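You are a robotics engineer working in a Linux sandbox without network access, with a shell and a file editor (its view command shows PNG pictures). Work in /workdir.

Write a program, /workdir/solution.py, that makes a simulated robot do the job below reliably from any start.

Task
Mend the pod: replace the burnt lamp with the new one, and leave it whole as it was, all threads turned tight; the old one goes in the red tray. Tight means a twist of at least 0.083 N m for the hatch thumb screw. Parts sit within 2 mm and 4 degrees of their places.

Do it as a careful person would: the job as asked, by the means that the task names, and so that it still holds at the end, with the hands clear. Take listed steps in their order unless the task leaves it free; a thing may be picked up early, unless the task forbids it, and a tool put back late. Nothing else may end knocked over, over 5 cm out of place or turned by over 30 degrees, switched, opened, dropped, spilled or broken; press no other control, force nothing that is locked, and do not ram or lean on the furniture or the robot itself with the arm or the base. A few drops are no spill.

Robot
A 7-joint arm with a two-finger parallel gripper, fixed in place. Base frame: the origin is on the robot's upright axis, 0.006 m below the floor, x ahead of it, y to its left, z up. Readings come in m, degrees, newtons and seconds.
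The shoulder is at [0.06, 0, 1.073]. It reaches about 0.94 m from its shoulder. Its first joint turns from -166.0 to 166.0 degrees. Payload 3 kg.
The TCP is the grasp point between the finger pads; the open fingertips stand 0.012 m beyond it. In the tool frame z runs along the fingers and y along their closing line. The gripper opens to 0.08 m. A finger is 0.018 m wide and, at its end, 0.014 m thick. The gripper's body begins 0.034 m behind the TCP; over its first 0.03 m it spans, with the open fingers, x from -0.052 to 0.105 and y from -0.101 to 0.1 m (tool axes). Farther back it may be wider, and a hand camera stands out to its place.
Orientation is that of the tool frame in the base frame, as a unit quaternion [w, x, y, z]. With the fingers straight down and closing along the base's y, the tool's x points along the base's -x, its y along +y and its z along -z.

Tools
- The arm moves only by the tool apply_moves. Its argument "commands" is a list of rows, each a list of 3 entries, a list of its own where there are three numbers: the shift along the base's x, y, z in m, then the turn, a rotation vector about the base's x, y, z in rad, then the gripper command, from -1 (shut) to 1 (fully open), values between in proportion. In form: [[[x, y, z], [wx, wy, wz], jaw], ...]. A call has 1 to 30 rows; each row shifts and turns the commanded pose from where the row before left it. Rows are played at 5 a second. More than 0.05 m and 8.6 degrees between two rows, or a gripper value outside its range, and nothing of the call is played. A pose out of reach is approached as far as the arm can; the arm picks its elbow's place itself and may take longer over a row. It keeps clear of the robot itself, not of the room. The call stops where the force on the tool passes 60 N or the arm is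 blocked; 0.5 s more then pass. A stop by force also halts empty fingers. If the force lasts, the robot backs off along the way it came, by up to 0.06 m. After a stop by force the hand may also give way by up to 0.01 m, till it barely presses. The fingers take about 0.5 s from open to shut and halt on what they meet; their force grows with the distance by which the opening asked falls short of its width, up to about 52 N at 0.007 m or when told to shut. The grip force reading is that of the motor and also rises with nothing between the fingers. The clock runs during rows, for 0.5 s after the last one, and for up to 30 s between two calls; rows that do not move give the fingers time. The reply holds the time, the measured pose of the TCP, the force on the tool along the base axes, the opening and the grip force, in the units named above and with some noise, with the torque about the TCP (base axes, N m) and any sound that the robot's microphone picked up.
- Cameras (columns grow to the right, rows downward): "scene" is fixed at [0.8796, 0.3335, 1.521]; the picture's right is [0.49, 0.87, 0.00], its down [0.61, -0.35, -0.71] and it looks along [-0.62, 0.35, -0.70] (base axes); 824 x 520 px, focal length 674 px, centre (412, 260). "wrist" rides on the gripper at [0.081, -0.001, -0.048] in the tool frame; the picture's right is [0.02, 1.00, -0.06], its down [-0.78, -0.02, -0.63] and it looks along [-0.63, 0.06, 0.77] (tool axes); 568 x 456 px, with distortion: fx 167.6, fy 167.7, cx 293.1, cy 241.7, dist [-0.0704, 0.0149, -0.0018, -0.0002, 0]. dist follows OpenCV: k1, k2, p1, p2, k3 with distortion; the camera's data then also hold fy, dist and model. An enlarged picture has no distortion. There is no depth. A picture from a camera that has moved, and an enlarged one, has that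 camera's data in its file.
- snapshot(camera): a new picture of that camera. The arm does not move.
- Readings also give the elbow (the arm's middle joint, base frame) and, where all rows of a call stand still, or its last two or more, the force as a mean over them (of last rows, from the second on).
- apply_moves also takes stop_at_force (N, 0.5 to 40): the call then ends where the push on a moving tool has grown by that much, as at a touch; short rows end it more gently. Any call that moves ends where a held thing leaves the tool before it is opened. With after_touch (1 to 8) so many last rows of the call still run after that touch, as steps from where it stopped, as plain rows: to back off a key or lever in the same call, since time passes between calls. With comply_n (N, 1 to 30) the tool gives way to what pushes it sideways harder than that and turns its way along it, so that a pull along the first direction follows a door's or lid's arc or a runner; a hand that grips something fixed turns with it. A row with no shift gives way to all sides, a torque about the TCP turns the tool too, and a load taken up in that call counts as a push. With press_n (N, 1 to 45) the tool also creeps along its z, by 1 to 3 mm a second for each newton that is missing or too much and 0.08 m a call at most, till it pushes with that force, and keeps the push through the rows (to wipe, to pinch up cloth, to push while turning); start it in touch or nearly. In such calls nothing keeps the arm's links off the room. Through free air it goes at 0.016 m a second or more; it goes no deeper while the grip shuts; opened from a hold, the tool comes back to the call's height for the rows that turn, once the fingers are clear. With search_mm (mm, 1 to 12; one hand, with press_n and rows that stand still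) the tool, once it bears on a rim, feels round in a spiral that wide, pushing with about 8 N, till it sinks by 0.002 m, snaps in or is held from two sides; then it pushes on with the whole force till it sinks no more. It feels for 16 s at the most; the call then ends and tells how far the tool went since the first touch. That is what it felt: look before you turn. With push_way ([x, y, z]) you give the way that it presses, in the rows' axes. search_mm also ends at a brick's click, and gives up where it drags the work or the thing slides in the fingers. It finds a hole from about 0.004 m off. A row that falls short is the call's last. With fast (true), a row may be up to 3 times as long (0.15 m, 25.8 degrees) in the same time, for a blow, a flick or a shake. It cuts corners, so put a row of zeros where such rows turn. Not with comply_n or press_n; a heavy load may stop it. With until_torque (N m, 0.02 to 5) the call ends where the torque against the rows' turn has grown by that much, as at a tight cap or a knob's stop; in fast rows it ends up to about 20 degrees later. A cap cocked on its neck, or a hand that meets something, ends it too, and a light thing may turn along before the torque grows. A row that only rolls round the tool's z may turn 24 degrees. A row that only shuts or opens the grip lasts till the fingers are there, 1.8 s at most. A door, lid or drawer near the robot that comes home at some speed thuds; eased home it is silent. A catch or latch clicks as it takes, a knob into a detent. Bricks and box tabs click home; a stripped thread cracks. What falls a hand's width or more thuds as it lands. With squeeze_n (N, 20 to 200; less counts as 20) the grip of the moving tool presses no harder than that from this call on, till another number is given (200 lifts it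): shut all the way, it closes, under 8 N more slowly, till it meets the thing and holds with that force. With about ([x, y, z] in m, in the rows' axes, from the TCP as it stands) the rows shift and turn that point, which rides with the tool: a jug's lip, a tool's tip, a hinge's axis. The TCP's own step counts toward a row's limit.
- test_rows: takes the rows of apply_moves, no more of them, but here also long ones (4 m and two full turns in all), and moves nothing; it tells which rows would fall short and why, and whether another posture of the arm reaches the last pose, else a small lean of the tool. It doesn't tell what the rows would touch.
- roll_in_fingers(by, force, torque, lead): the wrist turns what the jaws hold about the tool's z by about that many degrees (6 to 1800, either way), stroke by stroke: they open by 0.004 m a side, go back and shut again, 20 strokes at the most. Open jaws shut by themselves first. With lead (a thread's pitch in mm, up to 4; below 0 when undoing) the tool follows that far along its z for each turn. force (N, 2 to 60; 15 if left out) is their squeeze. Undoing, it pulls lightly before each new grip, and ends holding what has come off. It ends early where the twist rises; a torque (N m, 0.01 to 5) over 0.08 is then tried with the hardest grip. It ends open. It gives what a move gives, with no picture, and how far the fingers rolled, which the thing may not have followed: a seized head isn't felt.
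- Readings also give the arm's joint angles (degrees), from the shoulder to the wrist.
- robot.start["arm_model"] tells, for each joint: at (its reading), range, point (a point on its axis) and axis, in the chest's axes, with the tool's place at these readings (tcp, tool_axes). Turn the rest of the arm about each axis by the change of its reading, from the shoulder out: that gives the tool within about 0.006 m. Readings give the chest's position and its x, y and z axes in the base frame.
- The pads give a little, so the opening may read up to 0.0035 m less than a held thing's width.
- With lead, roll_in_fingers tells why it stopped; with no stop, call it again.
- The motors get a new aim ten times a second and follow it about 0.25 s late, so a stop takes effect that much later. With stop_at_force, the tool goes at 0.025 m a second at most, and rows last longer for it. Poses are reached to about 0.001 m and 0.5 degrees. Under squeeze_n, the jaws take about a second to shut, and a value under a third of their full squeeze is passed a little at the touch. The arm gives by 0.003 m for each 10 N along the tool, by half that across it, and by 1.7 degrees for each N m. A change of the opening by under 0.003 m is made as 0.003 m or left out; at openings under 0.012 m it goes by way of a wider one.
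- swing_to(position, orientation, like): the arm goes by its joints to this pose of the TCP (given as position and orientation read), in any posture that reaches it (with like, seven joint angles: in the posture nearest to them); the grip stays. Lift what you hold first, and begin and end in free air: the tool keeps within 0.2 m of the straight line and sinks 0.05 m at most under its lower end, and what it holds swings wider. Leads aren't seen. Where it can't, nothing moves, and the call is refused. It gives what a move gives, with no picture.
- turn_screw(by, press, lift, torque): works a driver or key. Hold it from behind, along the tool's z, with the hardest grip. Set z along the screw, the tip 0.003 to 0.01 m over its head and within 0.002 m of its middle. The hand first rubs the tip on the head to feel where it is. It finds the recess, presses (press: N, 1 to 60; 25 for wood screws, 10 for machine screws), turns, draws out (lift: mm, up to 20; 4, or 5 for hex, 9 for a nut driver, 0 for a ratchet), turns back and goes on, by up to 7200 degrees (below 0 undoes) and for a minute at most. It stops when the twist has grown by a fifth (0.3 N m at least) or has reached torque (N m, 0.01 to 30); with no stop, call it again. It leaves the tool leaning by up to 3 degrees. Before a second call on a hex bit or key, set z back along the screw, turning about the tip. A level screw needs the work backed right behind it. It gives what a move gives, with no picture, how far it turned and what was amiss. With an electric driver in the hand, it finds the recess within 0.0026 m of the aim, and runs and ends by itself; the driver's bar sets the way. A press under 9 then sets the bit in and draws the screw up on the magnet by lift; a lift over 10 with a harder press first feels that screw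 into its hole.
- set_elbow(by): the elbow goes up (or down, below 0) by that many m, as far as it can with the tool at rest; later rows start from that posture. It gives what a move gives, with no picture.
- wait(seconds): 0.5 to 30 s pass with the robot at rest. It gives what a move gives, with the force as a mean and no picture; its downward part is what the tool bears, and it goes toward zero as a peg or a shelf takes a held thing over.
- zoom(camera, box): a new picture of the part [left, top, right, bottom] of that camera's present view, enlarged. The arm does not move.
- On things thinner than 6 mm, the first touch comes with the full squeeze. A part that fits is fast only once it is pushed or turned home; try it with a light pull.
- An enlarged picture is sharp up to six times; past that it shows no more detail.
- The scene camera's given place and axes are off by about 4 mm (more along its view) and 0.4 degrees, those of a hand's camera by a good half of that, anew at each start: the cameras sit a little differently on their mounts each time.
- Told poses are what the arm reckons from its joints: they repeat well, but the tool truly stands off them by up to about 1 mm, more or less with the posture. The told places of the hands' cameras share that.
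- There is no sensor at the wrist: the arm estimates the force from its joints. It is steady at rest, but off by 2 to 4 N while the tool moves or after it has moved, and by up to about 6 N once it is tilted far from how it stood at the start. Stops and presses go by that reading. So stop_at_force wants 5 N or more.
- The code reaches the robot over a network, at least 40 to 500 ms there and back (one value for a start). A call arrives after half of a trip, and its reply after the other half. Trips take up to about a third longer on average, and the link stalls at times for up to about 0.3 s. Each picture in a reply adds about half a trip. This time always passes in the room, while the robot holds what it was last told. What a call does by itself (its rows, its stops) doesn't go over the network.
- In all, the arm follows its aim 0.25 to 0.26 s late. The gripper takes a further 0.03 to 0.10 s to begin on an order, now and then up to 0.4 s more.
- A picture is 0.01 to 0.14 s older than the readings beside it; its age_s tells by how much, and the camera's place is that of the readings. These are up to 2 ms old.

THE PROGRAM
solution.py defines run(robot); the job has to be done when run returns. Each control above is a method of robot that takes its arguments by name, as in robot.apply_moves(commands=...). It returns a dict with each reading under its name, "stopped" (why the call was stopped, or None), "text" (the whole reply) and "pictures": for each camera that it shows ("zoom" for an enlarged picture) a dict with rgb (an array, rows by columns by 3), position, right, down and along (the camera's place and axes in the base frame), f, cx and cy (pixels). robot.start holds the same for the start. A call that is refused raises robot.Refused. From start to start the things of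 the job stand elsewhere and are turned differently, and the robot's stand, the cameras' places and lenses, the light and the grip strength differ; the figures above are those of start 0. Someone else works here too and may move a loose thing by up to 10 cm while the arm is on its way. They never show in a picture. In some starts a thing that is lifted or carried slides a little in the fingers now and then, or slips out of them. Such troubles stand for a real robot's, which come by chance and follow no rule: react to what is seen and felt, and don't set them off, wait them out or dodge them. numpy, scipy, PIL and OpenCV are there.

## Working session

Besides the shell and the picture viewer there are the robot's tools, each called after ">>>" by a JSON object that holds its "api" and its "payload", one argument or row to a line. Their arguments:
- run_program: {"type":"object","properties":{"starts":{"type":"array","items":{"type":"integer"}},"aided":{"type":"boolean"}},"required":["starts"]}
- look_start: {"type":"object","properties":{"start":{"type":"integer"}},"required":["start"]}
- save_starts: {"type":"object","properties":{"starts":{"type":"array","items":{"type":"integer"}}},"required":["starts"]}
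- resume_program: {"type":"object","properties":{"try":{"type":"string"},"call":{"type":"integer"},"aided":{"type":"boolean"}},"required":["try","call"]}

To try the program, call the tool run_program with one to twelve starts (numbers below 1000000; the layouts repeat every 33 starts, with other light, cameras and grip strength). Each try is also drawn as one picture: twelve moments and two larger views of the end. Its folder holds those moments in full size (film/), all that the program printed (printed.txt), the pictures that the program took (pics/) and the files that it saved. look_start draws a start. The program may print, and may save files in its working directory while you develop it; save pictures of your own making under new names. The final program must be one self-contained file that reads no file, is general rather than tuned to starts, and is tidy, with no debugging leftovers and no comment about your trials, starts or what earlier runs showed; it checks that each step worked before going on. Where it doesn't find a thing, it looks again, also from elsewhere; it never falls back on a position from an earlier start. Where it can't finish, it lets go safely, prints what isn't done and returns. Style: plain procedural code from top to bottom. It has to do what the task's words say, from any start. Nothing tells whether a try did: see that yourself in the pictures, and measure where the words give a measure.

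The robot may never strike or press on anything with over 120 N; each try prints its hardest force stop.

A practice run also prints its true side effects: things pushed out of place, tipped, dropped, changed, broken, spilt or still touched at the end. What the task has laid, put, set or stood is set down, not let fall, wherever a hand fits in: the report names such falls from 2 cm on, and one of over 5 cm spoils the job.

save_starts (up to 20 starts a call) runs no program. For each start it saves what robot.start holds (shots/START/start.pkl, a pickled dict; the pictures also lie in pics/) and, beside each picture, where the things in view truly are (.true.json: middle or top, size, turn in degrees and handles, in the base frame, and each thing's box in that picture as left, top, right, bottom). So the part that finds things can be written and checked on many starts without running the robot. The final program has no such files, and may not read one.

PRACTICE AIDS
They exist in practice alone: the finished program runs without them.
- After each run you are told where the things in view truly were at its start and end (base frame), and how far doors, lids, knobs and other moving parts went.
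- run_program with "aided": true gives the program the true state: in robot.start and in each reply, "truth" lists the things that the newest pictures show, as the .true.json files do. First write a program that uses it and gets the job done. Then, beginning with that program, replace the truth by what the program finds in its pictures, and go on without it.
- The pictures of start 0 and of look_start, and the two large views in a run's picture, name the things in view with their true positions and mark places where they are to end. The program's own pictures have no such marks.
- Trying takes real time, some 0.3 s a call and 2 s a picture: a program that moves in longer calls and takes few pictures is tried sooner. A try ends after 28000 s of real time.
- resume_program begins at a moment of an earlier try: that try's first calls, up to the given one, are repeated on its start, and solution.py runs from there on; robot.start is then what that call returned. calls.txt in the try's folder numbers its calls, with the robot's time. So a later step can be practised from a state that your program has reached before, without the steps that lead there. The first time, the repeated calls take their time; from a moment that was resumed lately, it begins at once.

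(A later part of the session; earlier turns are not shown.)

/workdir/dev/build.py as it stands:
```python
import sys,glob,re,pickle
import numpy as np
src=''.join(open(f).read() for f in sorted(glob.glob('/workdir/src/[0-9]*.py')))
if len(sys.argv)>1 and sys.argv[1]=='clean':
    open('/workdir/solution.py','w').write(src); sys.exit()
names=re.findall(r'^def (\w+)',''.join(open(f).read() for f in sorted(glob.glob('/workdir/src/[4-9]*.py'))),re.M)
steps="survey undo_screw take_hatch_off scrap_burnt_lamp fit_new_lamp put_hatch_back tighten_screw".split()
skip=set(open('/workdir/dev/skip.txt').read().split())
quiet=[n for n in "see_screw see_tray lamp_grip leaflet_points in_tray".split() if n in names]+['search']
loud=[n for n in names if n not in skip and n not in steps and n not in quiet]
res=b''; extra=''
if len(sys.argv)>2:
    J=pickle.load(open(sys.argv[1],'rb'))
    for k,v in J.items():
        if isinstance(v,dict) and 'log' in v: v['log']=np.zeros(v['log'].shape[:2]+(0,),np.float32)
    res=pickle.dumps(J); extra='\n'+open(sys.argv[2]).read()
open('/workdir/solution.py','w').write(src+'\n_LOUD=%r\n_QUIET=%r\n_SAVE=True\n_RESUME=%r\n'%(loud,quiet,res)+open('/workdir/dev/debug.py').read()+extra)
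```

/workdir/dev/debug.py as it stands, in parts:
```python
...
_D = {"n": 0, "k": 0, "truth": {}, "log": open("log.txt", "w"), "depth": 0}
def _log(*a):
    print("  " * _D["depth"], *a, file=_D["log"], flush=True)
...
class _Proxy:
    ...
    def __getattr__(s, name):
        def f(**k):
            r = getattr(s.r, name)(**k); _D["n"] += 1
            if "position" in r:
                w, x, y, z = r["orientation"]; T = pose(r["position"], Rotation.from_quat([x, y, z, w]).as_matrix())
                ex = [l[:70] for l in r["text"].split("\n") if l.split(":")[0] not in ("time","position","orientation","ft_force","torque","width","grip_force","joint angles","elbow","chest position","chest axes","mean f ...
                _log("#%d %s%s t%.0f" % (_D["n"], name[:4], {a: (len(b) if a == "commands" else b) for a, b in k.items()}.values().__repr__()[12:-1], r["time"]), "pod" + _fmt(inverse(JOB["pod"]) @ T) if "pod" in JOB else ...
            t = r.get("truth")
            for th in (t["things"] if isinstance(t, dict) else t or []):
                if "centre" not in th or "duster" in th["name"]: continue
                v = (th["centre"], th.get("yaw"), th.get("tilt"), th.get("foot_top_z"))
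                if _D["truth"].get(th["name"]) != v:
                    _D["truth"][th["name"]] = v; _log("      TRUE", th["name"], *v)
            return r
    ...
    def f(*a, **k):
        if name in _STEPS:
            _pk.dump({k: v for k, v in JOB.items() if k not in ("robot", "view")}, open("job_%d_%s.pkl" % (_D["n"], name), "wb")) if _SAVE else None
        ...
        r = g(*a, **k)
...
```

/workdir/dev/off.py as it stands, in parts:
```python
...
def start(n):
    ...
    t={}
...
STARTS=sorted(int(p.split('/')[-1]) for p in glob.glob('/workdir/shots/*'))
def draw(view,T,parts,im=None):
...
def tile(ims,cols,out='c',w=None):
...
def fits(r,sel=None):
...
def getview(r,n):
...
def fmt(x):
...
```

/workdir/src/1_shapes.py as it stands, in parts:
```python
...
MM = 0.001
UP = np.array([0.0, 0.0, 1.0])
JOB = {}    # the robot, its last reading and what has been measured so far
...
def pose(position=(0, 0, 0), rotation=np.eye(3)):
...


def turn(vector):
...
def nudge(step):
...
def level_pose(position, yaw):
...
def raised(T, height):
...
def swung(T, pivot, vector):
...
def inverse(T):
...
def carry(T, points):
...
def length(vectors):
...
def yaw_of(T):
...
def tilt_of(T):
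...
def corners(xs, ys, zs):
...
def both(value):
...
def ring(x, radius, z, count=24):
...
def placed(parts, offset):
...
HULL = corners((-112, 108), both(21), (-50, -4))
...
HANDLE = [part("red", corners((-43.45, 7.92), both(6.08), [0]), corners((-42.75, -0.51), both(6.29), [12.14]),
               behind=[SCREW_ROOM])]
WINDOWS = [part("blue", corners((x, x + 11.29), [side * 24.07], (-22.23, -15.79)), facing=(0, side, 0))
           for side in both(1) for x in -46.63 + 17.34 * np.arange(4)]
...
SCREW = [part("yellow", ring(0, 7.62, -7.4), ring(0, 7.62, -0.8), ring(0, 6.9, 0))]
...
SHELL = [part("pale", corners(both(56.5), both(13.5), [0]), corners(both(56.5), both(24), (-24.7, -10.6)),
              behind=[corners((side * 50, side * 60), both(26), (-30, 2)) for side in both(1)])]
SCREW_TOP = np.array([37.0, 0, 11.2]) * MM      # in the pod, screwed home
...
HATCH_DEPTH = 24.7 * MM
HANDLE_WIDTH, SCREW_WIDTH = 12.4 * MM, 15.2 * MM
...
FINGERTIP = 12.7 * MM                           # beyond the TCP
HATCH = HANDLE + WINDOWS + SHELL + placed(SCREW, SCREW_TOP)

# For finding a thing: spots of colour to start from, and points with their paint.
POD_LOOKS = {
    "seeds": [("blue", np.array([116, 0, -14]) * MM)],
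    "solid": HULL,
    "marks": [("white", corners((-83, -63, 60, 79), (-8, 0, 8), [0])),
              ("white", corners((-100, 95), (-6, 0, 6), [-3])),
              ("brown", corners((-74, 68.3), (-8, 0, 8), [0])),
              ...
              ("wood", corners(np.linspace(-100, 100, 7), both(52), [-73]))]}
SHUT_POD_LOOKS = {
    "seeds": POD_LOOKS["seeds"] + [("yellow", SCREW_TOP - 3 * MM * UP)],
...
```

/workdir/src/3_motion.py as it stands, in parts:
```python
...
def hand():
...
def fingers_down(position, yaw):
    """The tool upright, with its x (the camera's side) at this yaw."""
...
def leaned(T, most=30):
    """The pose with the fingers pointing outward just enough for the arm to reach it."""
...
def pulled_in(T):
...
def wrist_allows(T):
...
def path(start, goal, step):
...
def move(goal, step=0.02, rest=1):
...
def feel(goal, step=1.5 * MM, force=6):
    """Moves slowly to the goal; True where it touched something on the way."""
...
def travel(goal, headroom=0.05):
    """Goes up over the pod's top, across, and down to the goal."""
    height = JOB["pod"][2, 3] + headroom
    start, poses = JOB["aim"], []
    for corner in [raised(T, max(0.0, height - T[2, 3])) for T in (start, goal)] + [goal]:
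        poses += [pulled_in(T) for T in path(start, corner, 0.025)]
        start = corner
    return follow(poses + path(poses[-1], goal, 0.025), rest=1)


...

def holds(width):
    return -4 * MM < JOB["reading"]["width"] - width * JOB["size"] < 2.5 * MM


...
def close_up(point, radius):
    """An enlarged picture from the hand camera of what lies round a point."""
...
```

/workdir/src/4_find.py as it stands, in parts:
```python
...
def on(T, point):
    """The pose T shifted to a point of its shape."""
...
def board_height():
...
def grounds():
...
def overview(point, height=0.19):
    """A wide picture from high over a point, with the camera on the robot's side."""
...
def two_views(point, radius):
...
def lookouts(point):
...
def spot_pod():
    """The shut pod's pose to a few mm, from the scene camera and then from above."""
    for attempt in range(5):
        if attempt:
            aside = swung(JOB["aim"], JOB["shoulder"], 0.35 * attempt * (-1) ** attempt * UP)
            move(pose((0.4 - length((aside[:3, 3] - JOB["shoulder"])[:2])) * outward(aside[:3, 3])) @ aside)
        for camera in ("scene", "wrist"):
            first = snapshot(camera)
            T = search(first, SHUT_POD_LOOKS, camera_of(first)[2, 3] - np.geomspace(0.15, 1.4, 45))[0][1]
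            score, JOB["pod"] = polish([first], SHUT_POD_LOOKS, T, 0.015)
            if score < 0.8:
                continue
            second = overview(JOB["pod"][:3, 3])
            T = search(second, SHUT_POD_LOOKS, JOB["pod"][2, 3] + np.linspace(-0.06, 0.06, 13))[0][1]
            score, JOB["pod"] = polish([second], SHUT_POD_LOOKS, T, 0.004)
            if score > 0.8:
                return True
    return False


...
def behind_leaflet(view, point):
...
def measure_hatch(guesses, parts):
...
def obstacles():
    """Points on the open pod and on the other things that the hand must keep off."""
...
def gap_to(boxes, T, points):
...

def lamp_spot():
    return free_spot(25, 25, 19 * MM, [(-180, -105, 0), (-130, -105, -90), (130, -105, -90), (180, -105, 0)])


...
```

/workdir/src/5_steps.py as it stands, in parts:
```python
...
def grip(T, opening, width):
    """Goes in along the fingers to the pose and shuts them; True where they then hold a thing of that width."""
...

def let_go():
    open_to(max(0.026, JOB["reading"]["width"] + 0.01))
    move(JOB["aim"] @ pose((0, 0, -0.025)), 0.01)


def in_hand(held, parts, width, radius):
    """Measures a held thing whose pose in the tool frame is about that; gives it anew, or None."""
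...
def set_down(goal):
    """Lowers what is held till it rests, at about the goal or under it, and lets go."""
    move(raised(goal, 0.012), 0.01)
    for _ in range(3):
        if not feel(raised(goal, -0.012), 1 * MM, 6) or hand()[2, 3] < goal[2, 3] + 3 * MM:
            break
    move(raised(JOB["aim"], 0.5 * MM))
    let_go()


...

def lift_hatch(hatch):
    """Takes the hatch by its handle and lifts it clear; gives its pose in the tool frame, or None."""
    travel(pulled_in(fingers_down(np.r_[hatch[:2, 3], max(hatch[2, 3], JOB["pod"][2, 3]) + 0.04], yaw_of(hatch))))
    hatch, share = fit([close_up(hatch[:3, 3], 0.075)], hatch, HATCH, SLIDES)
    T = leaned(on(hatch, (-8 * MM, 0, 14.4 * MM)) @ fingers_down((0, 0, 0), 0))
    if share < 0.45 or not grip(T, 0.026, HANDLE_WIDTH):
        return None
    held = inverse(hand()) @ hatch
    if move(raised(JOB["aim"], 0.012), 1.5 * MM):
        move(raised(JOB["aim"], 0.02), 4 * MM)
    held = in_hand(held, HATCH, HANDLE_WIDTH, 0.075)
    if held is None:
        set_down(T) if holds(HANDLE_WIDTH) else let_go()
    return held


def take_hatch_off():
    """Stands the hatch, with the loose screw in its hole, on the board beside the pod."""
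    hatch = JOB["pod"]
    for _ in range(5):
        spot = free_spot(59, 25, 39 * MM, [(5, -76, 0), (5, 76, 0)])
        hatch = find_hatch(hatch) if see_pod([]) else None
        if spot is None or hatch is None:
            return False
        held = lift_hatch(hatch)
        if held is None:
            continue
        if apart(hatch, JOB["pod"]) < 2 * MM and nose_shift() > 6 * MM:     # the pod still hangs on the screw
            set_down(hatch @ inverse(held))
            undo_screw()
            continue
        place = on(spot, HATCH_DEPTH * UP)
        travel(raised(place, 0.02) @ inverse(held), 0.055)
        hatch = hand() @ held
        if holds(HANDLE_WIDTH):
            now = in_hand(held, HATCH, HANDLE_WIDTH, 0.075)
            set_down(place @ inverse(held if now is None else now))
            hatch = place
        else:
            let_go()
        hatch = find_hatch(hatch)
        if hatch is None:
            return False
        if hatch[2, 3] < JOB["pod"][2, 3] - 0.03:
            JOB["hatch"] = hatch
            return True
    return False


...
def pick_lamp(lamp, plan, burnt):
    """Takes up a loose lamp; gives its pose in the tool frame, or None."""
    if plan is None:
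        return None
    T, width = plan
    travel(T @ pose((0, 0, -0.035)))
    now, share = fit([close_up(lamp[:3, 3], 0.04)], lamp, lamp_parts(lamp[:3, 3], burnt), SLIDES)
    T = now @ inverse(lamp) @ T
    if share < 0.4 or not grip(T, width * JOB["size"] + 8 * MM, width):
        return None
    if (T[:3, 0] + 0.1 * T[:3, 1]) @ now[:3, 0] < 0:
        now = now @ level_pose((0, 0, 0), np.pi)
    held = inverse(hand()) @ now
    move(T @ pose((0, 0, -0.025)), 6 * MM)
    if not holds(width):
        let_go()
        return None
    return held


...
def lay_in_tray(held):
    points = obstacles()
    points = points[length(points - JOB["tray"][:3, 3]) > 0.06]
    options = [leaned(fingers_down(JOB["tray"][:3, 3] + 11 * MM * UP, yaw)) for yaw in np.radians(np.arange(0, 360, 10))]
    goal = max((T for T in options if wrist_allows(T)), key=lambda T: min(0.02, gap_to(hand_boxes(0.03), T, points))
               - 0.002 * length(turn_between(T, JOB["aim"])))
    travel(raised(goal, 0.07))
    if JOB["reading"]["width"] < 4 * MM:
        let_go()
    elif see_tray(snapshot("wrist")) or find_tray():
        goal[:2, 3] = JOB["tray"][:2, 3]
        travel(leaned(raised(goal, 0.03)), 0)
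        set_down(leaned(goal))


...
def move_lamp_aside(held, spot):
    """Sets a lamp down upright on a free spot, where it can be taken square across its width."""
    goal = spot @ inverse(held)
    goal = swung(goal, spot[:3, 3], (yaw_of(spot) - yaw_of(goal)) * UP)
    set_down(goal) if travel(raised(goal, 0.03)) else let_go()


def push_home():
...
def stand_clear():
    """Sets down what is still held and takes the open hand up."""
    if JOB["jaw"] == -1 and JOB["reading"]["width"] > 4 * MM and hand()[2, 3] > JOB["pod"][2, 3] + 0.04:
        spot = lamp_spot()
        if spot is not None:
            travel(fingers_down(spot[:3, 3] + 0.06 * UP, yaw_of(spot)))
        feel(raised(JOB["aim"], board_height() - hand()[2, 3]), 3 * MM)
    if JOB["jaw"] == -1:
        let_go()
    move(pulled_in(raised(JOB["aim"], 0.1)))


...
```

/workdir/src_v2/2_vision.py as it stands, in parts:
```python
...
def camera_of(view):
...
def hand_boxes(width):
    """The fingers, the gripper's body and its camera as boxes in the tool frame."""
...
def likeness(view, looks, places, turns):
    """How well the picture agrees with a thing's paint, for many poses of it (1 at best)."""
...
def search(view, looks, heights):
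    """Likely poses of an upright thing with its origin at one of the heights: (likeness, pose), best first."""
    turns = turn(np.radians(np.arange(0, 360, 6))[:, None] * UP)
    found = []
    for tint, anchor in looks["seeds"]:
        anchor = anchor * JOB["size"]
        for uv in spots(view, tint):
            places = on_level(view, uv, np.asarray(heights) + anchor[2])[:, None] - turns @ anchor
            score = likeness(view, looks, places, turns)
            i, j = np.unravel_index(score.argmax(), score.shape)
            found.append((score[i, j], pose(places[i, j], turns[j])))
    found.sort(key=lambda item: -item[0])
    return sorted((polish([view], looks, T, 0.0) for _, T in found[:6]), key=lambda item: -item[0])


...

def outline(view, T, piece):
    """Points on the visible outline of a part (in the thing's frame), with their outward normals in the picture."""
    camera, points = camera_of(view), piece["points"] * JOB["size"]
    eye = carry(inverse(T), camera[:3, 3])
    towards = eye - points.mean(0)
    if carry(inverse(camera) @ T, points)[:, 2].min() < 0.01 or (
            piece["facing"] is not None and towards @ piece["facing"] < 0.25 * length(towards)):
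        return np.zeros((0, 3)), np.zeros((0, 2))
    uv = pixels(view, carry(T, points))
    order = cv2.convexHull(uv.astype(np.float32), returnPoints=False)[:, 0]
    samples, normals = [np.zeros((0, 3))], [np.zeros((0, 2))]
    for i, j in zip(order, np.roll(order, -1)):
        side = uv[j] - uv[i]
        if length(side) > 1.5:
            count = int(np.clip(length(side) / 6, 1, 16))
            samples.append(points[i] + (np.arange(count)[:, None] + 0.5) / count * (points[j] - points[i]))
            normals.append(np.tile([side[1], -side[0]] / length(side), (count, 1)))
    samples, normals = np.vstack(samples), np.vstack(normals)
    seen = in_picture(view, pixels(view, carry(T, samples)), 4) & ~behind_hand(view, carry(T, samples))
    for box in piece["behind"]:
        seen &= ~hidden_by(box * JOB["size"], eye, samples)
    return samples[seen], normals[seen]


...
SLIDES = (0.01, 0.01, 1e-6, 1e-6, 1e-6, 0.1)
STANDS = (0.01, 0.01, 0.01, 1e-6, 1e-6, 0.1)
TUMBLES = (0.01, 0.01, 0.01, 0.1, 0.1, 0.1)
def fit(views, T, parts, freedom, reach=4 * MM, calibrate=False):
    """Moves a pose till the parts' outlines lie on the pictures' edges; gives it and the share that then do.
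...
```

```bash
cd /workdir && python - <<'E'
def sub(f,a,b):
    s=open(f).read(); assert s.count(a)==1,(f,a,s.count(a)); open(f,'w').write(s.replace(a,b))
def block(f,a,b,new):
    s=open(f).read(); i=s.index(a); j=s.index(b,i) if b else len(s); open(f,'w').write(s[:i]+new+s[j:])
V='src/2_vision.py'; M='src/3_motion.py'; F='src/4_find.py'; S='src/5_steps.py'; H='src/1_shapes.py'
sub(H,"HATCH = HANDLE + WINDOWS + SHELL + placed(SCREW, SCREW_TOP)\n","HATCH = HANDLE + WINDOWS + SHELL\nHELD_HATCH = HATCH + placed(SCREW, SCREW_TOP)\n")
block(H,"SHUT_POD_LOOKS = {",None,'''HATCH_MARKS = [("white", corners(np.linspace(-50, 50, 6), both(17), [-3])),
               ("white", corners((19, 53), [0], [0])),
               ("brown", corners(np.linspace(-38, -4, 6), [0], [10])),
               ("brass", ring(37, 2, 10, 4))]
SHUT_POD_LOOKS = {
    "seeds": POD_LOOKS["seeds"] + [("yellow", SCREW_TOP - 3 * MM * UP)],
    "solid": HULL,
    "marks": POD_LOOKS["marks"] + HATCH_MARKS}
HATCH_LOOKS = {
    "seeds": [("red", np.array([-19, 0, 8]) * MM), ("yellow", SCREW_TOP - 3 * MM * UP)],
    "solid": corners(both(56), both(23.5), (-24, -9)),
    "marks": HATCH_MARKS + [("white", corners((-52, 19), both(9), [0])),
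                            ("white", corners((-52, -32, -15, 2, 25, 50), both(24), [-19])),
                            ("brown", corners((-40, 0), both(3.5), [6])),
                            ("blue", corners(-41 + 17.34 * np.arange(4), both(24), [-19]))]}
''')
block(V,"    return sorted((polish([view]","def outline(",'''    return sorted((polish([view], looks, T, (3 * MM, 3 * MM, 0, 0, 0, 0.05)) for _, T in found[:6]),
                  key=lambda item: -item[0])


def polish(views, looks, T, spreads, count=300):
    """Moves a pose to where it looks most alike, by about the spreads: x, y, height along the sight, three turns."""
    dice = np.random.default_rng(0)
    sight = T[:3, 3] - camera_of(views[0])[:3, 3]
    places, turns, best = T[None, :3, 3], T[None, :3, :3], [0]
    for narrowing in (1, 0.7, 0.5, 0.35, 0.25, 0.15, 0.1):
        steps = dice.normal(0, narrowing, (count, 6)) * spreads
        steps[:len(best)] = 0
        places = places[np.resize(best, count)] + steps[:, :3] * [1, 1, 0] + steps[:, 2:3] * sight / sight[2]
        turns = turns[np.resize(best, count)] @ turn(steps[:, 3:])
        score = np.mean([likeness(view, looks, places, turns) for view in views], 0)
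        best = np.argsort(-score)[:count // 100]
    return score[best[0]], pose(places[best[0]], turns[best[0]])


''')
sub(F,"polish([first], SHUT_POD_LOOKS, T, 0.015)","polish([first], SHUT_POD_LOOKS, T, (3 * MM, 3 * MM, 15 * MM, 0, 0, 0.05))")
sub(F,"polish([second], SHUT_POD_LOOKS, T, 0.004)","polish([second], SHUT_POD_LOOKS, T, (3 * MM, 3 * MM, 4 * MM, 0, 0, 0.05))")
s=open(S).read(); s=s.replace("in_hand(held, HATCH,","in_hand(held, HELD_HATCH,"); open(S,'w').write(s)
E
cat > dev/t44.py <<'E'
exec(open('/workdir/dev/off.py').read())
# pod search on saved starts
bad=0; sc=[]
for n in STARTS:
    s,w,t=start(n); JOB.update(size=1.0,mount=np.eye(4))
    T=search(s,SHUT_POD_LOOKS,camera_of(s)[2,3]-np.geomspace(.15,1.4,45))[0][1]
    score,T=polish([s],SHUT_POD_LOOKS,T,(3*MM,3*MM,15*MM,0,0,.05))
    h=t.get('pod hatch'); e=None if h is None else (T[:3,3]-h['centre']-[0,0,.007])/MM
    sc.append(score)
    if e is None or length(e)>25 or score<.85: print(n,round(score,2),e)
print(np.sort(sc).round(2))
E
cat > dev/t45.py <<'E'
exec(open('/workdir/dev/off.py').read())
for d in sorted(glob.glob('runs/025_*'))[::2]+['runs/025_start18']:
    F,W=pickle.load(open(d+'/fits.pkl','rb')); s=''
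    for n,w in W.items():
        if 'overview' in w['stack'] and 'leaflet' in w['job']:
            v=getview(d[5:],n); tr=np.array(v['truth']['pod hatch'][0])+[0,0,.007]
            R=[(sc,T) for sc,T in search(v,HATCH_LOOKS,JOB['pod'][2,3]+np.linspace(-.057,.015,7)) if not behind_leaflet(v,T[:3,3])]
            good=[sc for sc,T in R if length((T[:3,3]-tr)*[1,1,.5])<.02]; bad=[sc for sc,T in R if length((T[:3,3]-tr)*[1,1,.5])>=.02]
            s+=' %.2f/%.2f'%(max(good+[0]),max(bad+[0]))+('(%d)'%((R[0][1][2,3]-tr[2])/MM) if good else '')
    print(d[5:],s)
E
export OMP_NUM_THREADS=1; python dev/t44.py > /tmp/t44.txt 2>&1 & python dev/t45.py; wait; cat /tmp/t44.txt
```

```text
025_start114  0.00/0.73 0.95/0.85(-9) 0.00/0.62 0.00/0.73 0.95/0.85(-9) 0.73/0.58(-9) 0.96/0.88(-9)
025_start24  0.67/0.59(1) 0.00/0.87 0.00/0.70 0.00/0.76 0.86/0.84(-11)
025_start26  0.64/0.58(3) 0.70/0.84(63) 0.00/0.48 0.00/0.76 0.78/0.84(51)
025_start28  0.67/0.58(1) 0.00/0.67 0.69/0.54(12) 0.63/0.53(0) 0.88/0.74(-11) 0.00/0.70 0.00/0.66 0.68/0.65(12)
025_start31  0.66/0.62(-8) 0.40/0.85(62) 0.00/0.54 0.00/0.69 0.00/0.85 0.70/0.63(-9) 0.97/0.87(2)
025_start48  0.66/0.59(-9) 0.95/0.81(-9) 0.00/0.56 0.88/0.61(-9) 0.95/0.80(-9) 0.68/0.54(-9) 0.69/0.50(-9) 0.95/0.82(14)
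025_start18  0.71/0.66(-8) 0.00/0.68 0.00/0.65 0.00/0.66 0.00/0.63 0.00/0.65
1 0.97 [29.5113 -4.68   21.5215]
5 0.96 [25.4302 -5.5965 29.2251]
7 0.94 [ 16.8992  -3.6255 -21.2533]
8 0.96 [-18.7368  10.8912 -17.4068]
11 0.95 [  2.7773 -20.3765  19.0975]
14 0.96 [ 21.6422 -17.0133  21.3745]
18 0.94 [ 12.649  -24.7403  33.3598]
19 0.96 [  7.0841 -12.8097  21.0381]
21 0.97 [ -4.573   17.5774 -20.0462]
25 0.89 [-25.7692 -12.886   19.7085]
29 0.95 [16.9707 -8.0418 26.5261]
32 0.96 [13.9431  3.0057 24.7342]
34 0.97 [23.7838 -9.4791 23.4819]
42 0.96 [ -9.816   19.6171 -15.0049]
47 0.94 [ 21.6011 -16.6135  20.6014]
48 0.92 [ -6.919  -23.7896   3.9196]
67 0.97 [28.1801 -9.2523 24.4263]
80 0.96 [ 16.6483 -14.7633  11.3998]
146 0.94 [22.7893 -6.5284 15.3153]
50000 0.96 [23.3281 -1.5673 15.0496]
700000 0.97 [  9.0205 -17.5922  18.2183]
[0.89 0.89 0.91 0.91 0.92 0.92 0.93 0.93 0.93 0.93 0.93 0.93 0.94 0.94 0.94 0.94 0.94 0.94 0.94 0.94 0.94 0.94 0.94 0.95 0.95 0.95 0.95 0.95 0.95 0.96 0.96 0.96 0.96 0.96 0.96 0.96 0.96 0.96 0.96
 0.96 0.96 0.96 0.96 0.97 0.97 0.97 0.97 0.97 0.97 0.97 0.97 0.97 0.97]
```

```bash
cd /workdir && cat > dev/ed.py <<'E'
def sub(f,a,b):
    s=open(f).read(); assert s.count(a)==1,(f,a,s.count(a)); open(f,'w').write(s.replace(a,b))
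def block(f,a,b,new):
    s=open(f).read(); i=s.index(a); j=s.index(b,i) if b else len(s); open(f,'w').write(s[:i]+new+s[j:])
V='src/2_vision.py'; M='src/3_motion.py'; F='src/4_find.py'; S='src/5_steps.py'; H='src/1_shapes.py'
E
python - <<'E'
exec(open('dev/ed.py').read())
block(H,"HATCH_LOOKS = {",None,'''HATCH_CLOSE_LOOKS = {
    "solid": corners(both(56), both(26), (-12, -9)),
    "marks": HATCH_MARKS + [("white", corners((-52, 19), both(9), [0])),
                            ("white", corners((-52, -32, -15, 2, 25, 50), both(24), [-19])),
                            ("brown", corners((-40, 0), both(3.5), [6])),
                            ("blue", corners(-41 + 17.34 * np.arange(4), both(24), [-19]))]}


def hatch_looks(ground):
    return {"seeds": [("red", np.array([-19, 0, 8]) * MM), ("yellow", SCREW_TOP - 3 * MM * UP)],
            "solid": corners(both(56), both(22), (-24, -7)),
            "marks": HATCH_MARKS + [(ground, corners(np.linspace(-50, 50, 5), both(31), [-24.7])),
                                    (ground, corners(both(68), both(12), [-24.7]))]}
''')
block(F,"def measure_hatch(","# ------------------------------------------------------- room",'''def measure_hatch(views, guess):
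    """The pose of the hatch near that one, upright or askew, or None."""
    best, most = fit(views, level_pose(guess[:3, 3], yaw_of(guess)), HATCH, STANDS, 6 * MM)
    if most > 0.85:
        return best
    for roll in (0, -0.6, 0.6):
        T = polish(views, HATCH_CLOSE_LOOKS, guess @ nudge((0, 0, 0, roll, 0, 0)), (0.01, 0.015, 0.02, 0.3, 0.1, 0.1), 4000)[1]
        T, share = fit(views, T, HATCH, TUMBLES)
        if share > most + 0.05:
            best, most = T, share
    return best if most > 0.5 else None


def find_hatch(last):
    """The pose of the hatch, which was last over about that place, on the pod or beside it; or None."""
    x, y, _ = carry(inverse(JOB["pod"]), last[:3, 3])
    guesses = [level_pose(np.r_[last[:2, 3], board_height() + HATCH_DEPTH], yaw_of(last)),
               JOB["pod"] @ pose((0, np.clip(y, -0.02, 0.02), 0))]
    for guess in guesses[::-1] if np.hypot(x, y) < 0.045 else guesses:
        T = measure_hatch(two_views(guess[:3, 3] - 8 * MM * UP, 0.085), guess)
        if T is not None:
            return T
    for lookout in lookouts(last[:3, 3]):
        view = overview(lookout)
        found = [item for name, height in grounds() for item in search(view, hatch_looks(name), [height + HATCH_DEPTH])]
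        guess = max(found, key=lambda item: item[0] - behind_leaflet(view, item[1][:3, 3]))[1]
        T = measure_hatch(two_views(guess[:3, 3] - 8 * MM * UP, 0.085), guess)
        if T is not None:
            return T
    return None


''')
E
cat > dev/t46.py <<'E'
exec(open('/workdir/dev/off.py').read())
ims=[]
for a,b in ((95,97),(101,103),(113,115)):
    vs=[getview('025_start18',a),getview('025_start18',b)]
    g=JOB['pod']@pose((0,-.02,0)); t=time.time()
    for roll in (0,-.6,.6):
        sc,T=polish(vs,HATCH_CLOSE_LOOKS,g@nudge((0,0,0,roll,0,0)),(0.01,0.015,0.02,0.3,0.1,0.1),4000)
        T2,sh=fit(vs,T,HATCH,TUMBLES)
        print(a,roll,round(sc,2),fmt(inverse(JOB['pod'])@T),round(sh,2),fmt(inverse(JOB['pod'])@T2))
    print(time.time()-t)
    ims+=[draw(v,T2,HATCH) for v in vs]
tile(ims[:4],4,w=420)
E
python dev/t46.py
```

```text
95 0 0.82 [0.4 -26.9 -0.3|4.8 10.3 12.3] 0.85 [-3.5 -22.4 2.2|2.0 7.8 33.1]
95 -0.6 0.83 [-0.8 -24.5 -3.4|2.9 7.3 14.1] 0.85 [-3.5 -22.4 2.2|2.0 7.8 33.1]
95 0.6 0.82 [-1.5 -24.5 -2.5|3.3 5.6 13.9] 0.85 [-3.5 -22.4 2.2|2.0 7.8 33.1]
2.284735679626465
101 0 0.89 [-6.5 -23.5 -7.5|2.3 4.3 38.2] 0.86 [-3.4 -22.4 2.5|2.1 7.7 32.6]
101 -0.6 0.88 [-4.9 -22.6 -5.8|4.5 6.4 40.8] 0.87 [-3.4 -22.4 2.5|2.1 7.7 32.6]
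101 0.6 0.89 [-5.2 -22.4 -5.1|4.4 3.1 42.0] 0.87 [-3.4 -22.4 2.5|2.1 7.7 32.6]
2.253265619277954
113 0 0.86 [-4.1 -22.9 -5.3|1.4 6.4 38.4] 0.9 [-3.5 -22.5 2.5|2.1 7.4 32.6]
113 -0.6 0.86 [-4.5 -23.2 -4.9|1.0 8.6 36.4] 0.9 [-3.5 -22.5 2.5|2.1 7.4 32.6]
113 0.6 0.86 [-3.9 -22.5 -5.1|1.7 7.5 39.3] 0.9 [-3.5 -22.4 2.5|2.1 7.4 32.6]
2.2543680667877197
```

View /workdir/pics/c.png

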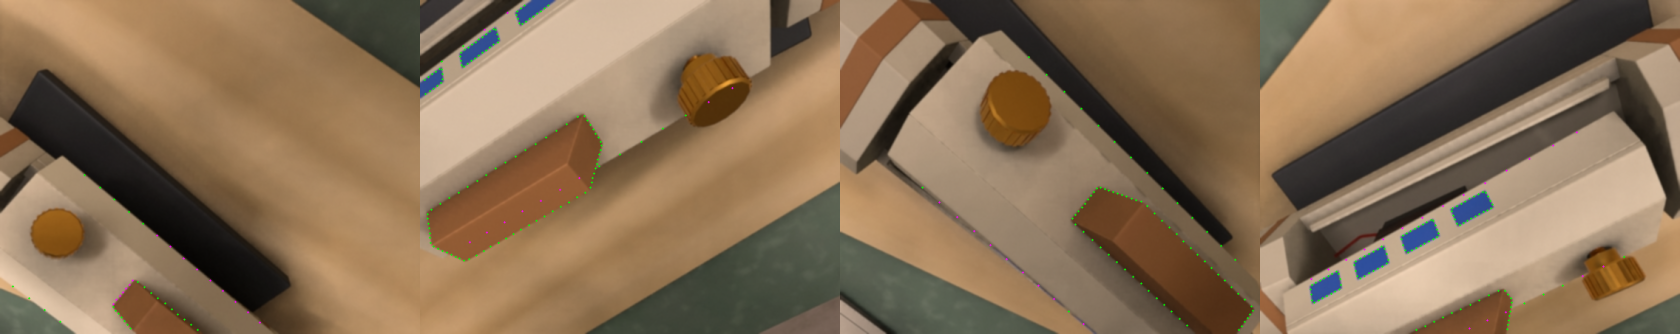

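```bash
cd /workdir && grep -h -B1 "< in_hand" runs/025_start{48,81}/log.txt | sed 's/  */ /g' | grep -v "^--" | head -12; python - <<'E'
exec(open('dev/ed.py').read())
sub(S,'''def let_go():''','''def squared(T):
    """The pose in the tool frame of a thing that lay at T, once the flat pads have turned it square."""
    held = inverse(hand()) @ T
    across = held[:3, np.abs(held[1, :3]).argmax()]
    return swung(held, np.array([0, 0, 8 * MM]), np.cross(across * np.sign(across[1]), (0, 1, 0)))


def let_go():''')
block(S,"def lift_hatch(","def take_hatch_off(",'''def lift_hatch(hatch):
    """Takes the hatch by its handle and lifts it clear; gives its pose in the tool frame, or None."""
    travel(pulled_in(fingers_down(np.r_[hatch[:2, 3], max(hatch[2, 3], JOB["pod"][2, 3]) + 0.04], yaw_of(hatch))))
    hatch, share = fit([close_up(hatch[:3, 3], 0.075)], hatch, HATCH, SLIDES)
    T = hatch_grip(hatch)
    if share < 0.45 or T is None or not grip(T, 0.026, HANDLE_WIDTH):
        return None
    held = squared(hatch)
    if move(raised(JOB["aim"], 0.012), 1.5 * MM):
        move(raised(JOB["aim"], 0.02), 4 * MM)
    held = in_hand(held, HELD_HATCH, HANDLE_WIDTH, 0.075)
    if held is None:
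        set_down(T)
    return held


''')
sub(S,'''    move(raised(goal, 0.012), 0.01)
    for _ in range(3):
        if not feel(raised(goal, -0.012), 1 * MM, 6) or hand()[2, 3] < goal[2, 3] + 3 * MM:
            break
''','''    if not empty():
        move(raised(goal, 0.012), 0.01)
    for _ in range(3):
        if empty() or not feel(raised(goal, -0.012), 1 * MM, 6) or hand()[2, 3] < goal[2, 3] + 3 * MM:
            break
''')
sub(M,'''def holds(width):''','''def empty():
    return JOB["jaw"] > -1 or JOB["reading"]["width"] < 4 * MM


def holds(width):''')
sub(M,'''        poses += [pulled_in(T) for T in path(start, corner, 0.025)]''','''        poses += [pulled_in(T) for T in path(start, corner, 0.025 if empty() else 0.012)]''')
sub(S,'''    if JOB["reading"]["width"] < 4 * MM:
        let_go()''','''    if empty():
        let_go()''')
sub(S,'''    if JOB["jaw"] == -1 and JOB["reading"]["width"] > 4 * MM and hand''','''    if not empty() and hand''')
sub(S,'''        travel(raised(place, 0.02) @ inverse(held), 0.055)
        hatch = hand() @ held
        if holds(HANDLE_WIDTH):
            now = in_hand(held, HELD_HATCH, HANDLE_WIDTH, 0.075)
            set_down(place @ inverse(held if now is None else now))
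            hatch = place
        else:
            let_go()
        hatch = find_hatch(hatch)
''','''        travel(raised(place, 0.02) @ inverse(held), 0.047)
        now = in_hand(held, HELD_HATCH, HANDLE_WIDTH, 0.075)
        set_down(place @ inverse(held if now is None else now))
        hatch = find_hatch(hand() @ held)
''')
sub(S,'''        if hatch[2, 3] < JOB["pod"][2, 3] - 0.03:''','''        if hatch[2, 3] < JOB["pod"][2, 3] - 0.03 and tilt_of(hatch) < 20:''')
sub(S,"    held = inverse(hand()) @ now\n","    held = squared(now)\n")
sub(S,"    set_down(goal) if travel(raised(goal, 0.03)) else let_go()\n","    travel(raised(goal, 0.03))\n    set_down(goal)\n")
sub(F,"def lamp_spot():",'''def hatch_grip(hatch):
    """The tool's pose at the handle, slanting with the hatch as far as there is room for the hand; or None."""
    handle, boxes, points = on(hatch, (-8 * MM, 0, 7 * MM)), np.array(hand_boxes(0.026)), obstacles()
    slant = np.arctan2(hatch[2, 1], hatch[2, 2])
    for less in np.clip(slant, -0.6, 0.6) * np.linspace(0, 1, 7):
        T = leaned(handle @ pose(rotation=turn((-less, 0, 0))) @ fingers_down((0, 0, 7.4 * MM), 0))
        if wrist_allows(T) and gap_to(boxes[4:], T, points) > 0 and carry(T, boxes)[..., 2].min() > board_height():
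            return T
    return None


def lamp_spot():''')
sub('dev/build.py',"lamp_grip leaflet","lamp_grip hatch_grip measure_hatch measure_lamp nose_shift leaflet")
sub('dev/build.py',"_SAVE=True\\n","_SAVE=True\\n_INJECT='+__import__('os').environ.get('INJ','{}')+'\\n") if False else None
s=open('dev/build.py').read()
s=s.replace("+open('/workdir/dev/debug.py').read()","+'_INJECT=%s\\n'%__import__('os').environ.get('INJ','{}')+open('/workdir/dev/debug.py').read()")
open('dev/build.py','w').write(s)
sub('dev/debug.py','''            r = getattr(s.r, name)(**k); _D["n"] += 1
''','''            cut = None
            if name == "apply_moves" and _INJECT and not empty() and len(k) == 1:
                st = [f.name for f in _tb.extract_stack()]
                step = [x for x in st if x in _INJECT]
                if step and "grip" not in st and not ("pry_lamp_out" in st and "move" not in st):
                    left = _D.setdefault("left", {})
                    if step[0] not in left:
                        left[step[0]] = np.random.default_rng(int(s.start["pictures"]["scene"]["rgb"].sum()) + len(step[0]) + _INJECT.get("seed", 0)).uniform(*_INJECT[step[0]]) / 1000
                    for i, row in enumerate(k["commands"]):
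                        left[step[0]] -= np.linalg.norm(row[0])
                        if left[step[0]] < 0: cut = i; left[step[0]] = 1e9; break
            if cut is not None:
                rows = [list(x) for x in k["commands"][:cut + 2]]
                for row in rows[cut:]: row[2] = (JOB["reading"]["width"] + 0.005) / 0.04 - 1
                k["commands"] = rows
                s.r.apply_moves(commands=rows)
                r = s.r.apply_moves(commands=[[[0, 0, 0], [0, 0, 0], -1]] * 2)
                if r["width"] < 0.004:
                    r["stopped"] = "left the tool"; r["text"] += "\\nstopped INJECTED: left the tool"
                else: _D["left"][step[0]] = 0.002; r["stopped"] = None; _log("inject failed")
            else: r = getattr(s.r, name)(**k)
            _D["n"] += 1
''')
E
INJ='{"take_hatch_off":(36,130),"put_hatch_back":(40,150)}' python dev/build.py
```

```text
 fit60 in_hand 0.73 [763.3 360.5 850.1|-57.1 0.2 -0.1] d [2.6 0.1 0.3|0.4 0.1 -0.0] 
 < in_hand [10.3 -0.2 14.5|-0.6 -0.4 0.1]
 fit62 in_hand 0.84 [685.2 327.3 789.8|-57.0 -0.3 -0.2] d [0.3 0.1 0.2|0.1 -0.1 -0.0] 
 < in_hand [10.6 -0.3 14.3|-0.6 -0.4 0.1]
 fit105 in_hand 0.95 [745.0 390.1 858.9|-57.7 0.2 0.0] d [-0.5 0.1 -0.0|-0.1 0.2 0.0] 
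 < in_hand [-0.7 -0.1 19.5|0.1 -0.2 0.0]
 fit106 in_hand 0.92 [756.4 372.9 811.4|-57.5 -0.0 -0.1] d [0.6 0.3 -0.2|0.1 -0.2 0.0] 
 < in_hand [-0.1 -0.4 19.7|0.0 -0.0 0.0]
 fit123 in_hand 0.77 [684.8 328.8 802.4|-57.9 -0.3 -0.0] d [-0.1 1.0 -0.1|0.1 -0.3 -0.0] 
 < in_hand [7.8 -0.3 13.8|0.1 0.5 0.2]
 fit125 in_hand 0.77 [764.4 360.2 852.7|-57.2 -0.0 -0.2] d [0.1 -0.6 0.1|0.2 -0.0 -0.0] 
 < in_hand [7.9 0.2 13.7|-0.1 0.5 0.2]
```

>>> {"api": "run_program", "payload": {
  "starts": [33,34,35,36,37,38,39,40,41,42,43,44],
  "aided": true
}}

```text
start 33: the program ran to its end; ended at 958 s after 367 calls; force stops 0; side effects: none; picture: runs/026_start33/film.png
truly, at the start (base frame, m): pod hatch middle [0.322, 0.677, 0.82], turned -4.0 degrees; new lamp middle [0.517, 0.602, 0.76], turned 35.0 degrees; hatch thumb screw middle [0.359, 0.674, 0.827], turned 3.0 degrees; red tray top [0.088, 0.696, 0.758], turned -167.0 degrees; engine pod middle [0.318, 0.677, 0.79], turned -4.0 degrees; engine pod board middle [0.308, 0.663, 0.757], turned -3.0 degrees; red tray middle [0.088, 0.696, 0.762], turned -167.0 degrees
truly, at the end (base frame, m): pod hatch middle [0.323, 0.676, 0.82], turned -6.0 degrees; hatch thumb screw middle [0.359, 0.672, 0.826], turned 150.0 degrees; burnt lamp middle [0.088, 0.696, 0.764], turned -40.0 degrees; red tray top [0.088, 0.696, 0.758], turned -167.0 degrees; engine pod middle [0.318, 0.676, 0.79], turned -6.0 degrees; engine pod board middle [0.308, 0.663, 0.757], turned -3.0 degrees; engine pod leaflet middle [0.415, 0.958, 0.878], turned 13.0 degrees; red tray middle [0.088, 0.696, 0.762], turned -167.0 degrees
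The pod is mended.
calls 365 sim 958 cpu 24

start 34: the program ran to its end; ended at 833 s after 316 calls; force stops 0; side effects: none; picture: runs/026_start34/film.png
truly, at the start (base frame, m): pod hatch middle [0.225, 0.686, 0.818], turned -12.0 degrees; new lamp middle [0.372, 0.694, 0.755], turned 135.0 degrees; hatch thumb screw middle [0.262, 0.678, 0.824], turned -12.0 degrees; red tray top [-0.01, 0.717, 0.753], turned -101.0 degrees; engine pod middle [0.22, 0.687, 0.787], turned -12.0 degrees; red tray middle [-0.01, 0.717, 0.757], turned -101.0 degrees; engine pod board middle [0.212, 0.672, 0.751], turned 2.0 degrees
truly, at the end (base frame, m): pod hatch middle [0.224, 0.505, 0.757], turned -31.0 degrees; new lamp middle [0.21, 0.689, 0.807], turned -13.0 degrees; hatch thumb screw middle [0.258, 0.552, 0.752], turned -115.0 degrees; burnt lamp middle [-0.011, 0.718, 0.759], turned -50.0 degrees; red tray top [-0.01, 0.719, 0.753], turned -101.0 degrees; red tray middle [-0.01, 0.719, 0.757], turned -101.0 degrees; engine pod leaflet middle [0.186, 0.967, 0.873], turned 13.0 degrees; engine pod middle [0.22, 0.687, 0.787], turned -13.0 degrees; engine pod board middle [0.212, 0.673, 0.751], turned 2.0 degrees
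Not done: put the hatch back; tighten the thumb screw
calls 314 sim 833 cpu 47

start 35: the program ran to its end; ended at 897 s after 360 calls; force stops 0; side effects: none; picture: runs/026_start35/film.png
truly, at the start (base frame, m): pod hatch middle [0.695, 0.448, 0.818], turned -60.0 degrees; new lamp middle [0.794, 0.222, 0.757], turned 138.0 degrees; hatch thumb screw middle [0.714, 0.415, 0.825], turned 154.0 degrees; red tray top [0.529, 0.618, 0.754], turned -13.0 degrees
truly, at the end (base frame, m): pod hatch middle [0.696, 0.447, 0.818], turned -61.0 degrees; hatch thumb screw middle [0.714, 0.414, 0.824], turned -12.0 degrees; burnt lamp middle [0.53, 0.619, 0.761], turned -160.0 degrees; red tray top [0.531, 0.62, 0.754], turned -13.0 degrees; engine pod middle [0.694, 0.451, 0.787], turned -61.0 degrees; engine pod board middle [0.68, 0.452, 0.753], turned -41.0 degrees; red tray middle [0.531, 0.62, 0.758], turned -13.0 degrees; engine pod leaflet middle [0.961, 0.646, 0.874], turned -26.0 degrees
The pod is mended.
calls 358 sim 897 cpu 31

start 36: the program ran to its end; ended at 563 s after 252 calls; force stops 1, the hardest at 62 N; side effects: none; picture: runs/026_start36/film.png
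truly, at the start (base frame, m): pod hatch middle [0.593, 0.46, 0.816], turned -63.0 degrees; new lamp middle [0.751, 0.298, 0.756], turned -153.0 degrees; hatch thumb screw middle [0.61, 0.427, 0.823], turned -80.0 degrees; red tray top [0.412, 0.661, 0.754], turned 135.0 degrees; engine pod middle [0.591, 0.464, 0.786], turned -63.0 degrees; engine pod board middle [0.561, 0.445, 0.753], turned -46.0 degrees
truly, at the end (base frame, m): pod hatch middle [0.467, 0.382, 0.765], turned -92.0 degrees; new lamp middle [0.586, 0.473, 0.806], turned 117.0 degrees; hatch thumb screw middle [0.486, 0.337, 0.752], turned -166.0 degrees; burnt lamp middle [0.413, 0.661, 0.76], turned -60.0 degrees; red tray top [0.414, 0.661, 0.754], turned 135.0 degrees; engine pod middle [0.59, 0.464, 0.786], turned -63.0 degrees; engine pod board middle [0.562, 0.446, 0.753], turned -46.0 degrees; red tray middle [0.414, 0.661, 0.758], turned 135.0 degrees; engine pod leaflet middle [0.729, 0.706, 0.873], turned -66.0 degrees
Not done: put the hatch back; tighten the thumb screw
calls 250 sim 563 cpu 34

start 37: the program ran to its end; ended at 624 s after 264 calls; force stops 0; side effects: none; picture: runs/026_start37/film.png
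truly, at the start (base frame, m): pod hatch middle [0.306, 0.699, 0.823], turned -23.0 degrees; new lamp middle [0.505, 0.597, 0.761], turned -76.0 degrees; hatch thumb screw middle [0.341, 0.684, 0.829], turned -23.0 degrees; red tray top [0.096, 0.772, 0.759], turned 20.0 degrees; red tray middle [0.096, 0.772, 0.763], turned 20.0 degrees
truly, at the end (base frame, m): pod hatch middle [0.254, 0.607, 0.771], turned -43.0 degrees; new lamp middle [0.292, 0.705, 0.812], turned -23.0 degrees; hatch thumb screw middle [0.287, 0.585, 0.767], turned 69.0 degrees; burnt lamp middle [0.095, 0.773, 0.765], turned 30.0 degrees; red tray top [0.096, 0.774, 0.759], turned 20.0 degrees; engine pod middle [0.301, 0.701, 0.792], turned -23.0 degrees; engine pod board middle [0.317, 0.696, 0.757], turned -6.0 degrees; red tray middle [0.096, 0.774, 0.763], turned 20.0 degrees; engine pod leaflet middle [0.378, 0.928, 0.879], turned -7.0 degrees
Not done: put the hatch back; tighten the thumb screw
calls 262 sim 624 cpu 34

start 38: the program ran to its end; ended at 527 s after 172 calls; force stops 0; side effects: ep screw is still touched; picture: runs/026_start38/film.png
truly, at the start (base frame, m): pod hatch middle [0.332, 0.693, 0.829], turned -3.0 degrees; new lamp middle [0.47, 0.559, 0.756], turned 119.0 degrees; hatch thumb screw middle [0.371, 0.691, 0.836], turned 168.0 degrees; red tray top [0.08, 0.742, 0.763], turned -10.0 degrees
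truly, at the end (base frame, m): pod hatch middle [0.35, 0.545, 0.769], turned 63.0 degrees; new lamp middle [0.47, 0.559, 0.756], turned 119.0 degrees; burnt lamp middle [0.317, 0.694, 0.818], turned -4.0 degrees; engine pod middle [0.328, 0.694, 0.797], turned -4.0 degrees; engine pod board middle [0.348, 0.695, 0.762], turned -3.0 degrees; yellow duster middle [0.925, 0.624, 0.769], its own corners [[0.864, 0.706, 0.751], [0.976, 0.717, 0.751], [0.883, 0.611, 0.79], [0.812, 0.574, 0.751]], 23% lying open
Not done: take the hatch off; put the burnt lamp in the red tray; fit the new lamp; put the hatch back; tighten the thumb screw
calls 171 sim 527 cpu 40

start 39: the program ran to its end; ended at 426 s after 145 calls; force stops 0; side effects: none; picture: runs/026_start39/film.png
truly, at the start (base frame, m): pod hatch middle [0.247, 0.672, 0.819], turned -18.0 degrees; new lamp middle [0.372, 0.549, 0.758], turned 159.0 degrees; hatch thumb screw middle [0.283, 0.661, 0.826], turned 177.0 degrees; red tray top [-0.015, 0.719, 0.755], turned 137.0 degrees; engine pod middle [0.243, 0.674, 0.788], turned -18.0 degrees; engine pod board middle [0.227, 0.658, 0.754], turned -3.0 degrees
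truly, at the end (base frame, m): pod hatch middle [0.204, 0.538, 0.766], turned -47.0 degrees; new lamp middle [0.372, 0.549, 0.758], turned 159.0 degrees; hatch thumb screw middle [0.274, 0.506, 0.755], turned -112.0 degrees; burnt lamp middle [0.233, 0.676, 0.808], turned -19.0 degrees; red tray top [-0.015, 0.719, 0.755], turned 137.0 degrees; engine pod leaflet middle [0.184, 0.946, 0.876], turned 1.0 degrees; red tray middle [-0.015, 0.719, 0.759], turned 137.0 degrees; engine pod middle [0.243, 0.673, 0.788], turned -19.0 degrees; engine pod board middle [0.227, 0.658, 0.754], turned -3.0 degrees
Not done: take the hatch off; put the burnt lamp in the red tray; fit the new lamp; put the hatch back; tighten the thumb screw
calls 144 sim 426 cpu 28

start 40: the program ran to its end; ended at 387 s after 137 calls; force stops 0; side effects: ep screw on the floor; picture: runs/026_start40/film.png
truly, at the start (base frame, m): pod hatch middle [0.637, 0.428, 0.823], turned -42.0 degrees; new lamp middle [0.711, 0.161, 0.754], turned -109.0 degrees; hatch thumb screw middle [0.664, 0.404, 0.83], turned -86.0 degrees; red tray top [0.505, 0.591, 0.762], turned 13.0 degrees
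truly, at the end (base frame, m): pod hatch middle [0.522, 0.339, 0.767], turned 79.0 degrees; new lamp middle [0.711, 0.161, 0.754], turned -109.0 degrees; burnt lamp middle [0.627, 0.438, 0.813], turned -42.0 degrees; red tray top [0.506, 0.591, 0.762], turned 13.0 degrees; red tray middle [0.506, 0.591, 0.765], turned 13.0 degrees; engine pod middle [0.635, 0.432, 0.793], turned -42.0 degrees; engine pod board middle [0.629, 0.421, 0.76], turned -40.0 degrees; engine pod leaflet middle [0.83, 0.636, 0.881], turned -57.0 degrees
Not done: take the hatch off; put the burnt lamp in the red tray; fit the new lamp; put the hatch back; tighten the thumb screw
calls 136 sim 387 cpu 28

start 41: the program ran to its end; ended at 843 s after 344 calls; force stops 0; side effects: none; picture: runs/026_start41/film.png
truly, at the start (base frame, m): pod hatch middle [0.272, 0.67, 0.809], turned 9.0 degrees; new lamp middle [0.427, 0.523, 0.742], turned -1.0 degrees; hatch thumb screw middle [0.308, 0.676, 0.816], turned 48.0 degrees; red tray top [0.013, 0.676, 0.748], turned 75.0 degrees; engine pod middle [0.268, 0.67, 0.779], turned 9.0 degrees; engine pod board middle [0.243, 0.652, 0.747], turned 2.0 degrees
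truly, at the end (base frame, m): pod hatch middle [0.273, 0.669, 0.809], turned 7.0 degrees; hatch thumb screw middle [0.31, 0.674, 0.815], turned -13.0 degrees; burnt lamp middle [0.014, 0.681, 0.754], turned -10.0 degrees; red tray top [0.013, 0.679, 0.748], turned 76.0 degrees; engine pod middle [0.269, 0.669, 0.779], turned 7.0 degrees; engine pod board middle [0.244, 0.656, 0.747], turned 2.0 degrees; red tray middle [0.013, 0.679, 0.752], turned 76.0 degrees; engine pod leaflet middle [0.148, 0.983, 0.868], turned -2.0 degrees
The pod is mended.
calls 342 sim 843 cpu 22

start 42: the program ran to its end; ended at 846 s after 352 calls; force stops 0; side effects: none; picture: runs/026_start42/film.png
truly, at the start (base frame, m): pod hatch middle [0.364, 0.716, 0.821], turned 14.0 degrees; new lamp middle [0.53, 0.573, 0.761], turned 75.0 degrees; hatch thumb screw middle [0.4, 0.725, 0.828], turned -173.0 degrees; red tray top [0.171, 0.751, 0.759], turned 137.0 degrees
truly, at the end (base frame, m): pod hatch middle [0.367, 0.714, 0.821], turned 10.0 degrees; hatch thumb screw middle [0.403, 0.721, 0.827], turned 171.0 degrees; burnt lamp middle [0.17, 0.751, 0.765], turned 10.0 degrees; red tray top [0.171, 0.752, 0.759], turned 137.0 degrees; engine pod middle [0.363, 0.713, 0.791], turned 10.0 degrees; engine pod board middle [0.376, 0.69, 0.757], turned -3.0 degrees; engine pod leaflet middle [0.288, 0.955, 0.878], turned -8.0 degrees; red tray middle [0.171, 0.752, 0.763], turned 137.0 degrees
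The pod is mended.
calls 350 sim 846 cpu 23

start 43: the program ran to its end; ended at 809 s after 333 calls; force stops 0; side effects: none; picture: runs/026_start43/film.png
truly, at the start (base frame, m): pod hatch middle [0.38, 0.625, 0.815], turned 3.0 degrees; new lamp middle [0.567, 0.468, 0.746], turned 43.0 degrees; hatch thumb screw middle [0.417, 0.627, 0.823], turned 9.0 degrees; red tray top [0.167, 0.709, 0.753], turned -157.0 degrees
truly, at the end (base frame, m): pod hatch middle [0.381, 0.626, 0.815], turned 3.0 degrees; hatch thumb screw middle [0.418, 0.627, 0.821], turned 64.0 degrees; burnt lamp middle [0.167, 0.711, 0.759], turned -80.0 degrees; red tray top [0.167, 0.71, 0.753], turned -157.0 degrees; engine pod middle [0.376, 0.625, 0.785], turned 3.0 degrees; engine pod board middle [0.38, 0.627, 0.751], turned -6.0 degrees; red tray middle [0.167, 0.71, 0.757], turned -157.0 degrees; engine pod leaflet middle [0.301, 0.934, 0.873], turned -10.0 degrees
The pod is mended.
calls 331 sim 809 cpu 28

start 44: the program ran to its end; ended at 864 s after 342 calls; force stops 0; side effects: none; picture: runs/026_start44/film.png
truly, at the start (base frame, m): pod hatch middle [0.38, 0.537, 0.825], turned -37.0 degrees; new lamp middle [0.556, 0.313, 0.762], turned 97.0 degrees; hatch thumb screw middle [0.411, 0.514, 0.832], turned -159.0 degrees; red tray top [0.237, 0.726, 0.76], turned -154.0 degrees
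truly, at the end (base frame, m): pod hatch middle [0.38, 0.537, 0.825], turned -38.0 degrees; hatch thumb screw middle [0.411, 0.513, 0.831], turned -67.0 degrees; burnt lamp middle [0.237, 0.727, 0.767], turned -100.0 degrees; red tray top [0.237, 0.727, 0.76], turned -154.0 degrees; engine pod middle [0.377, 0.539, 0.794], turned -37.0 degrees; engine pod board middle [0.363, 0.512, 0.758], turned -46.0 degrees; engine pod leaflet middle [0.622, 0.717, 0.88], turned -40.0 degrees; red tray middle [0.237, 0.727, 0.764], turned -154.0 degrees
The pod is mended.
calls 340 sim 864 cpu 22
```

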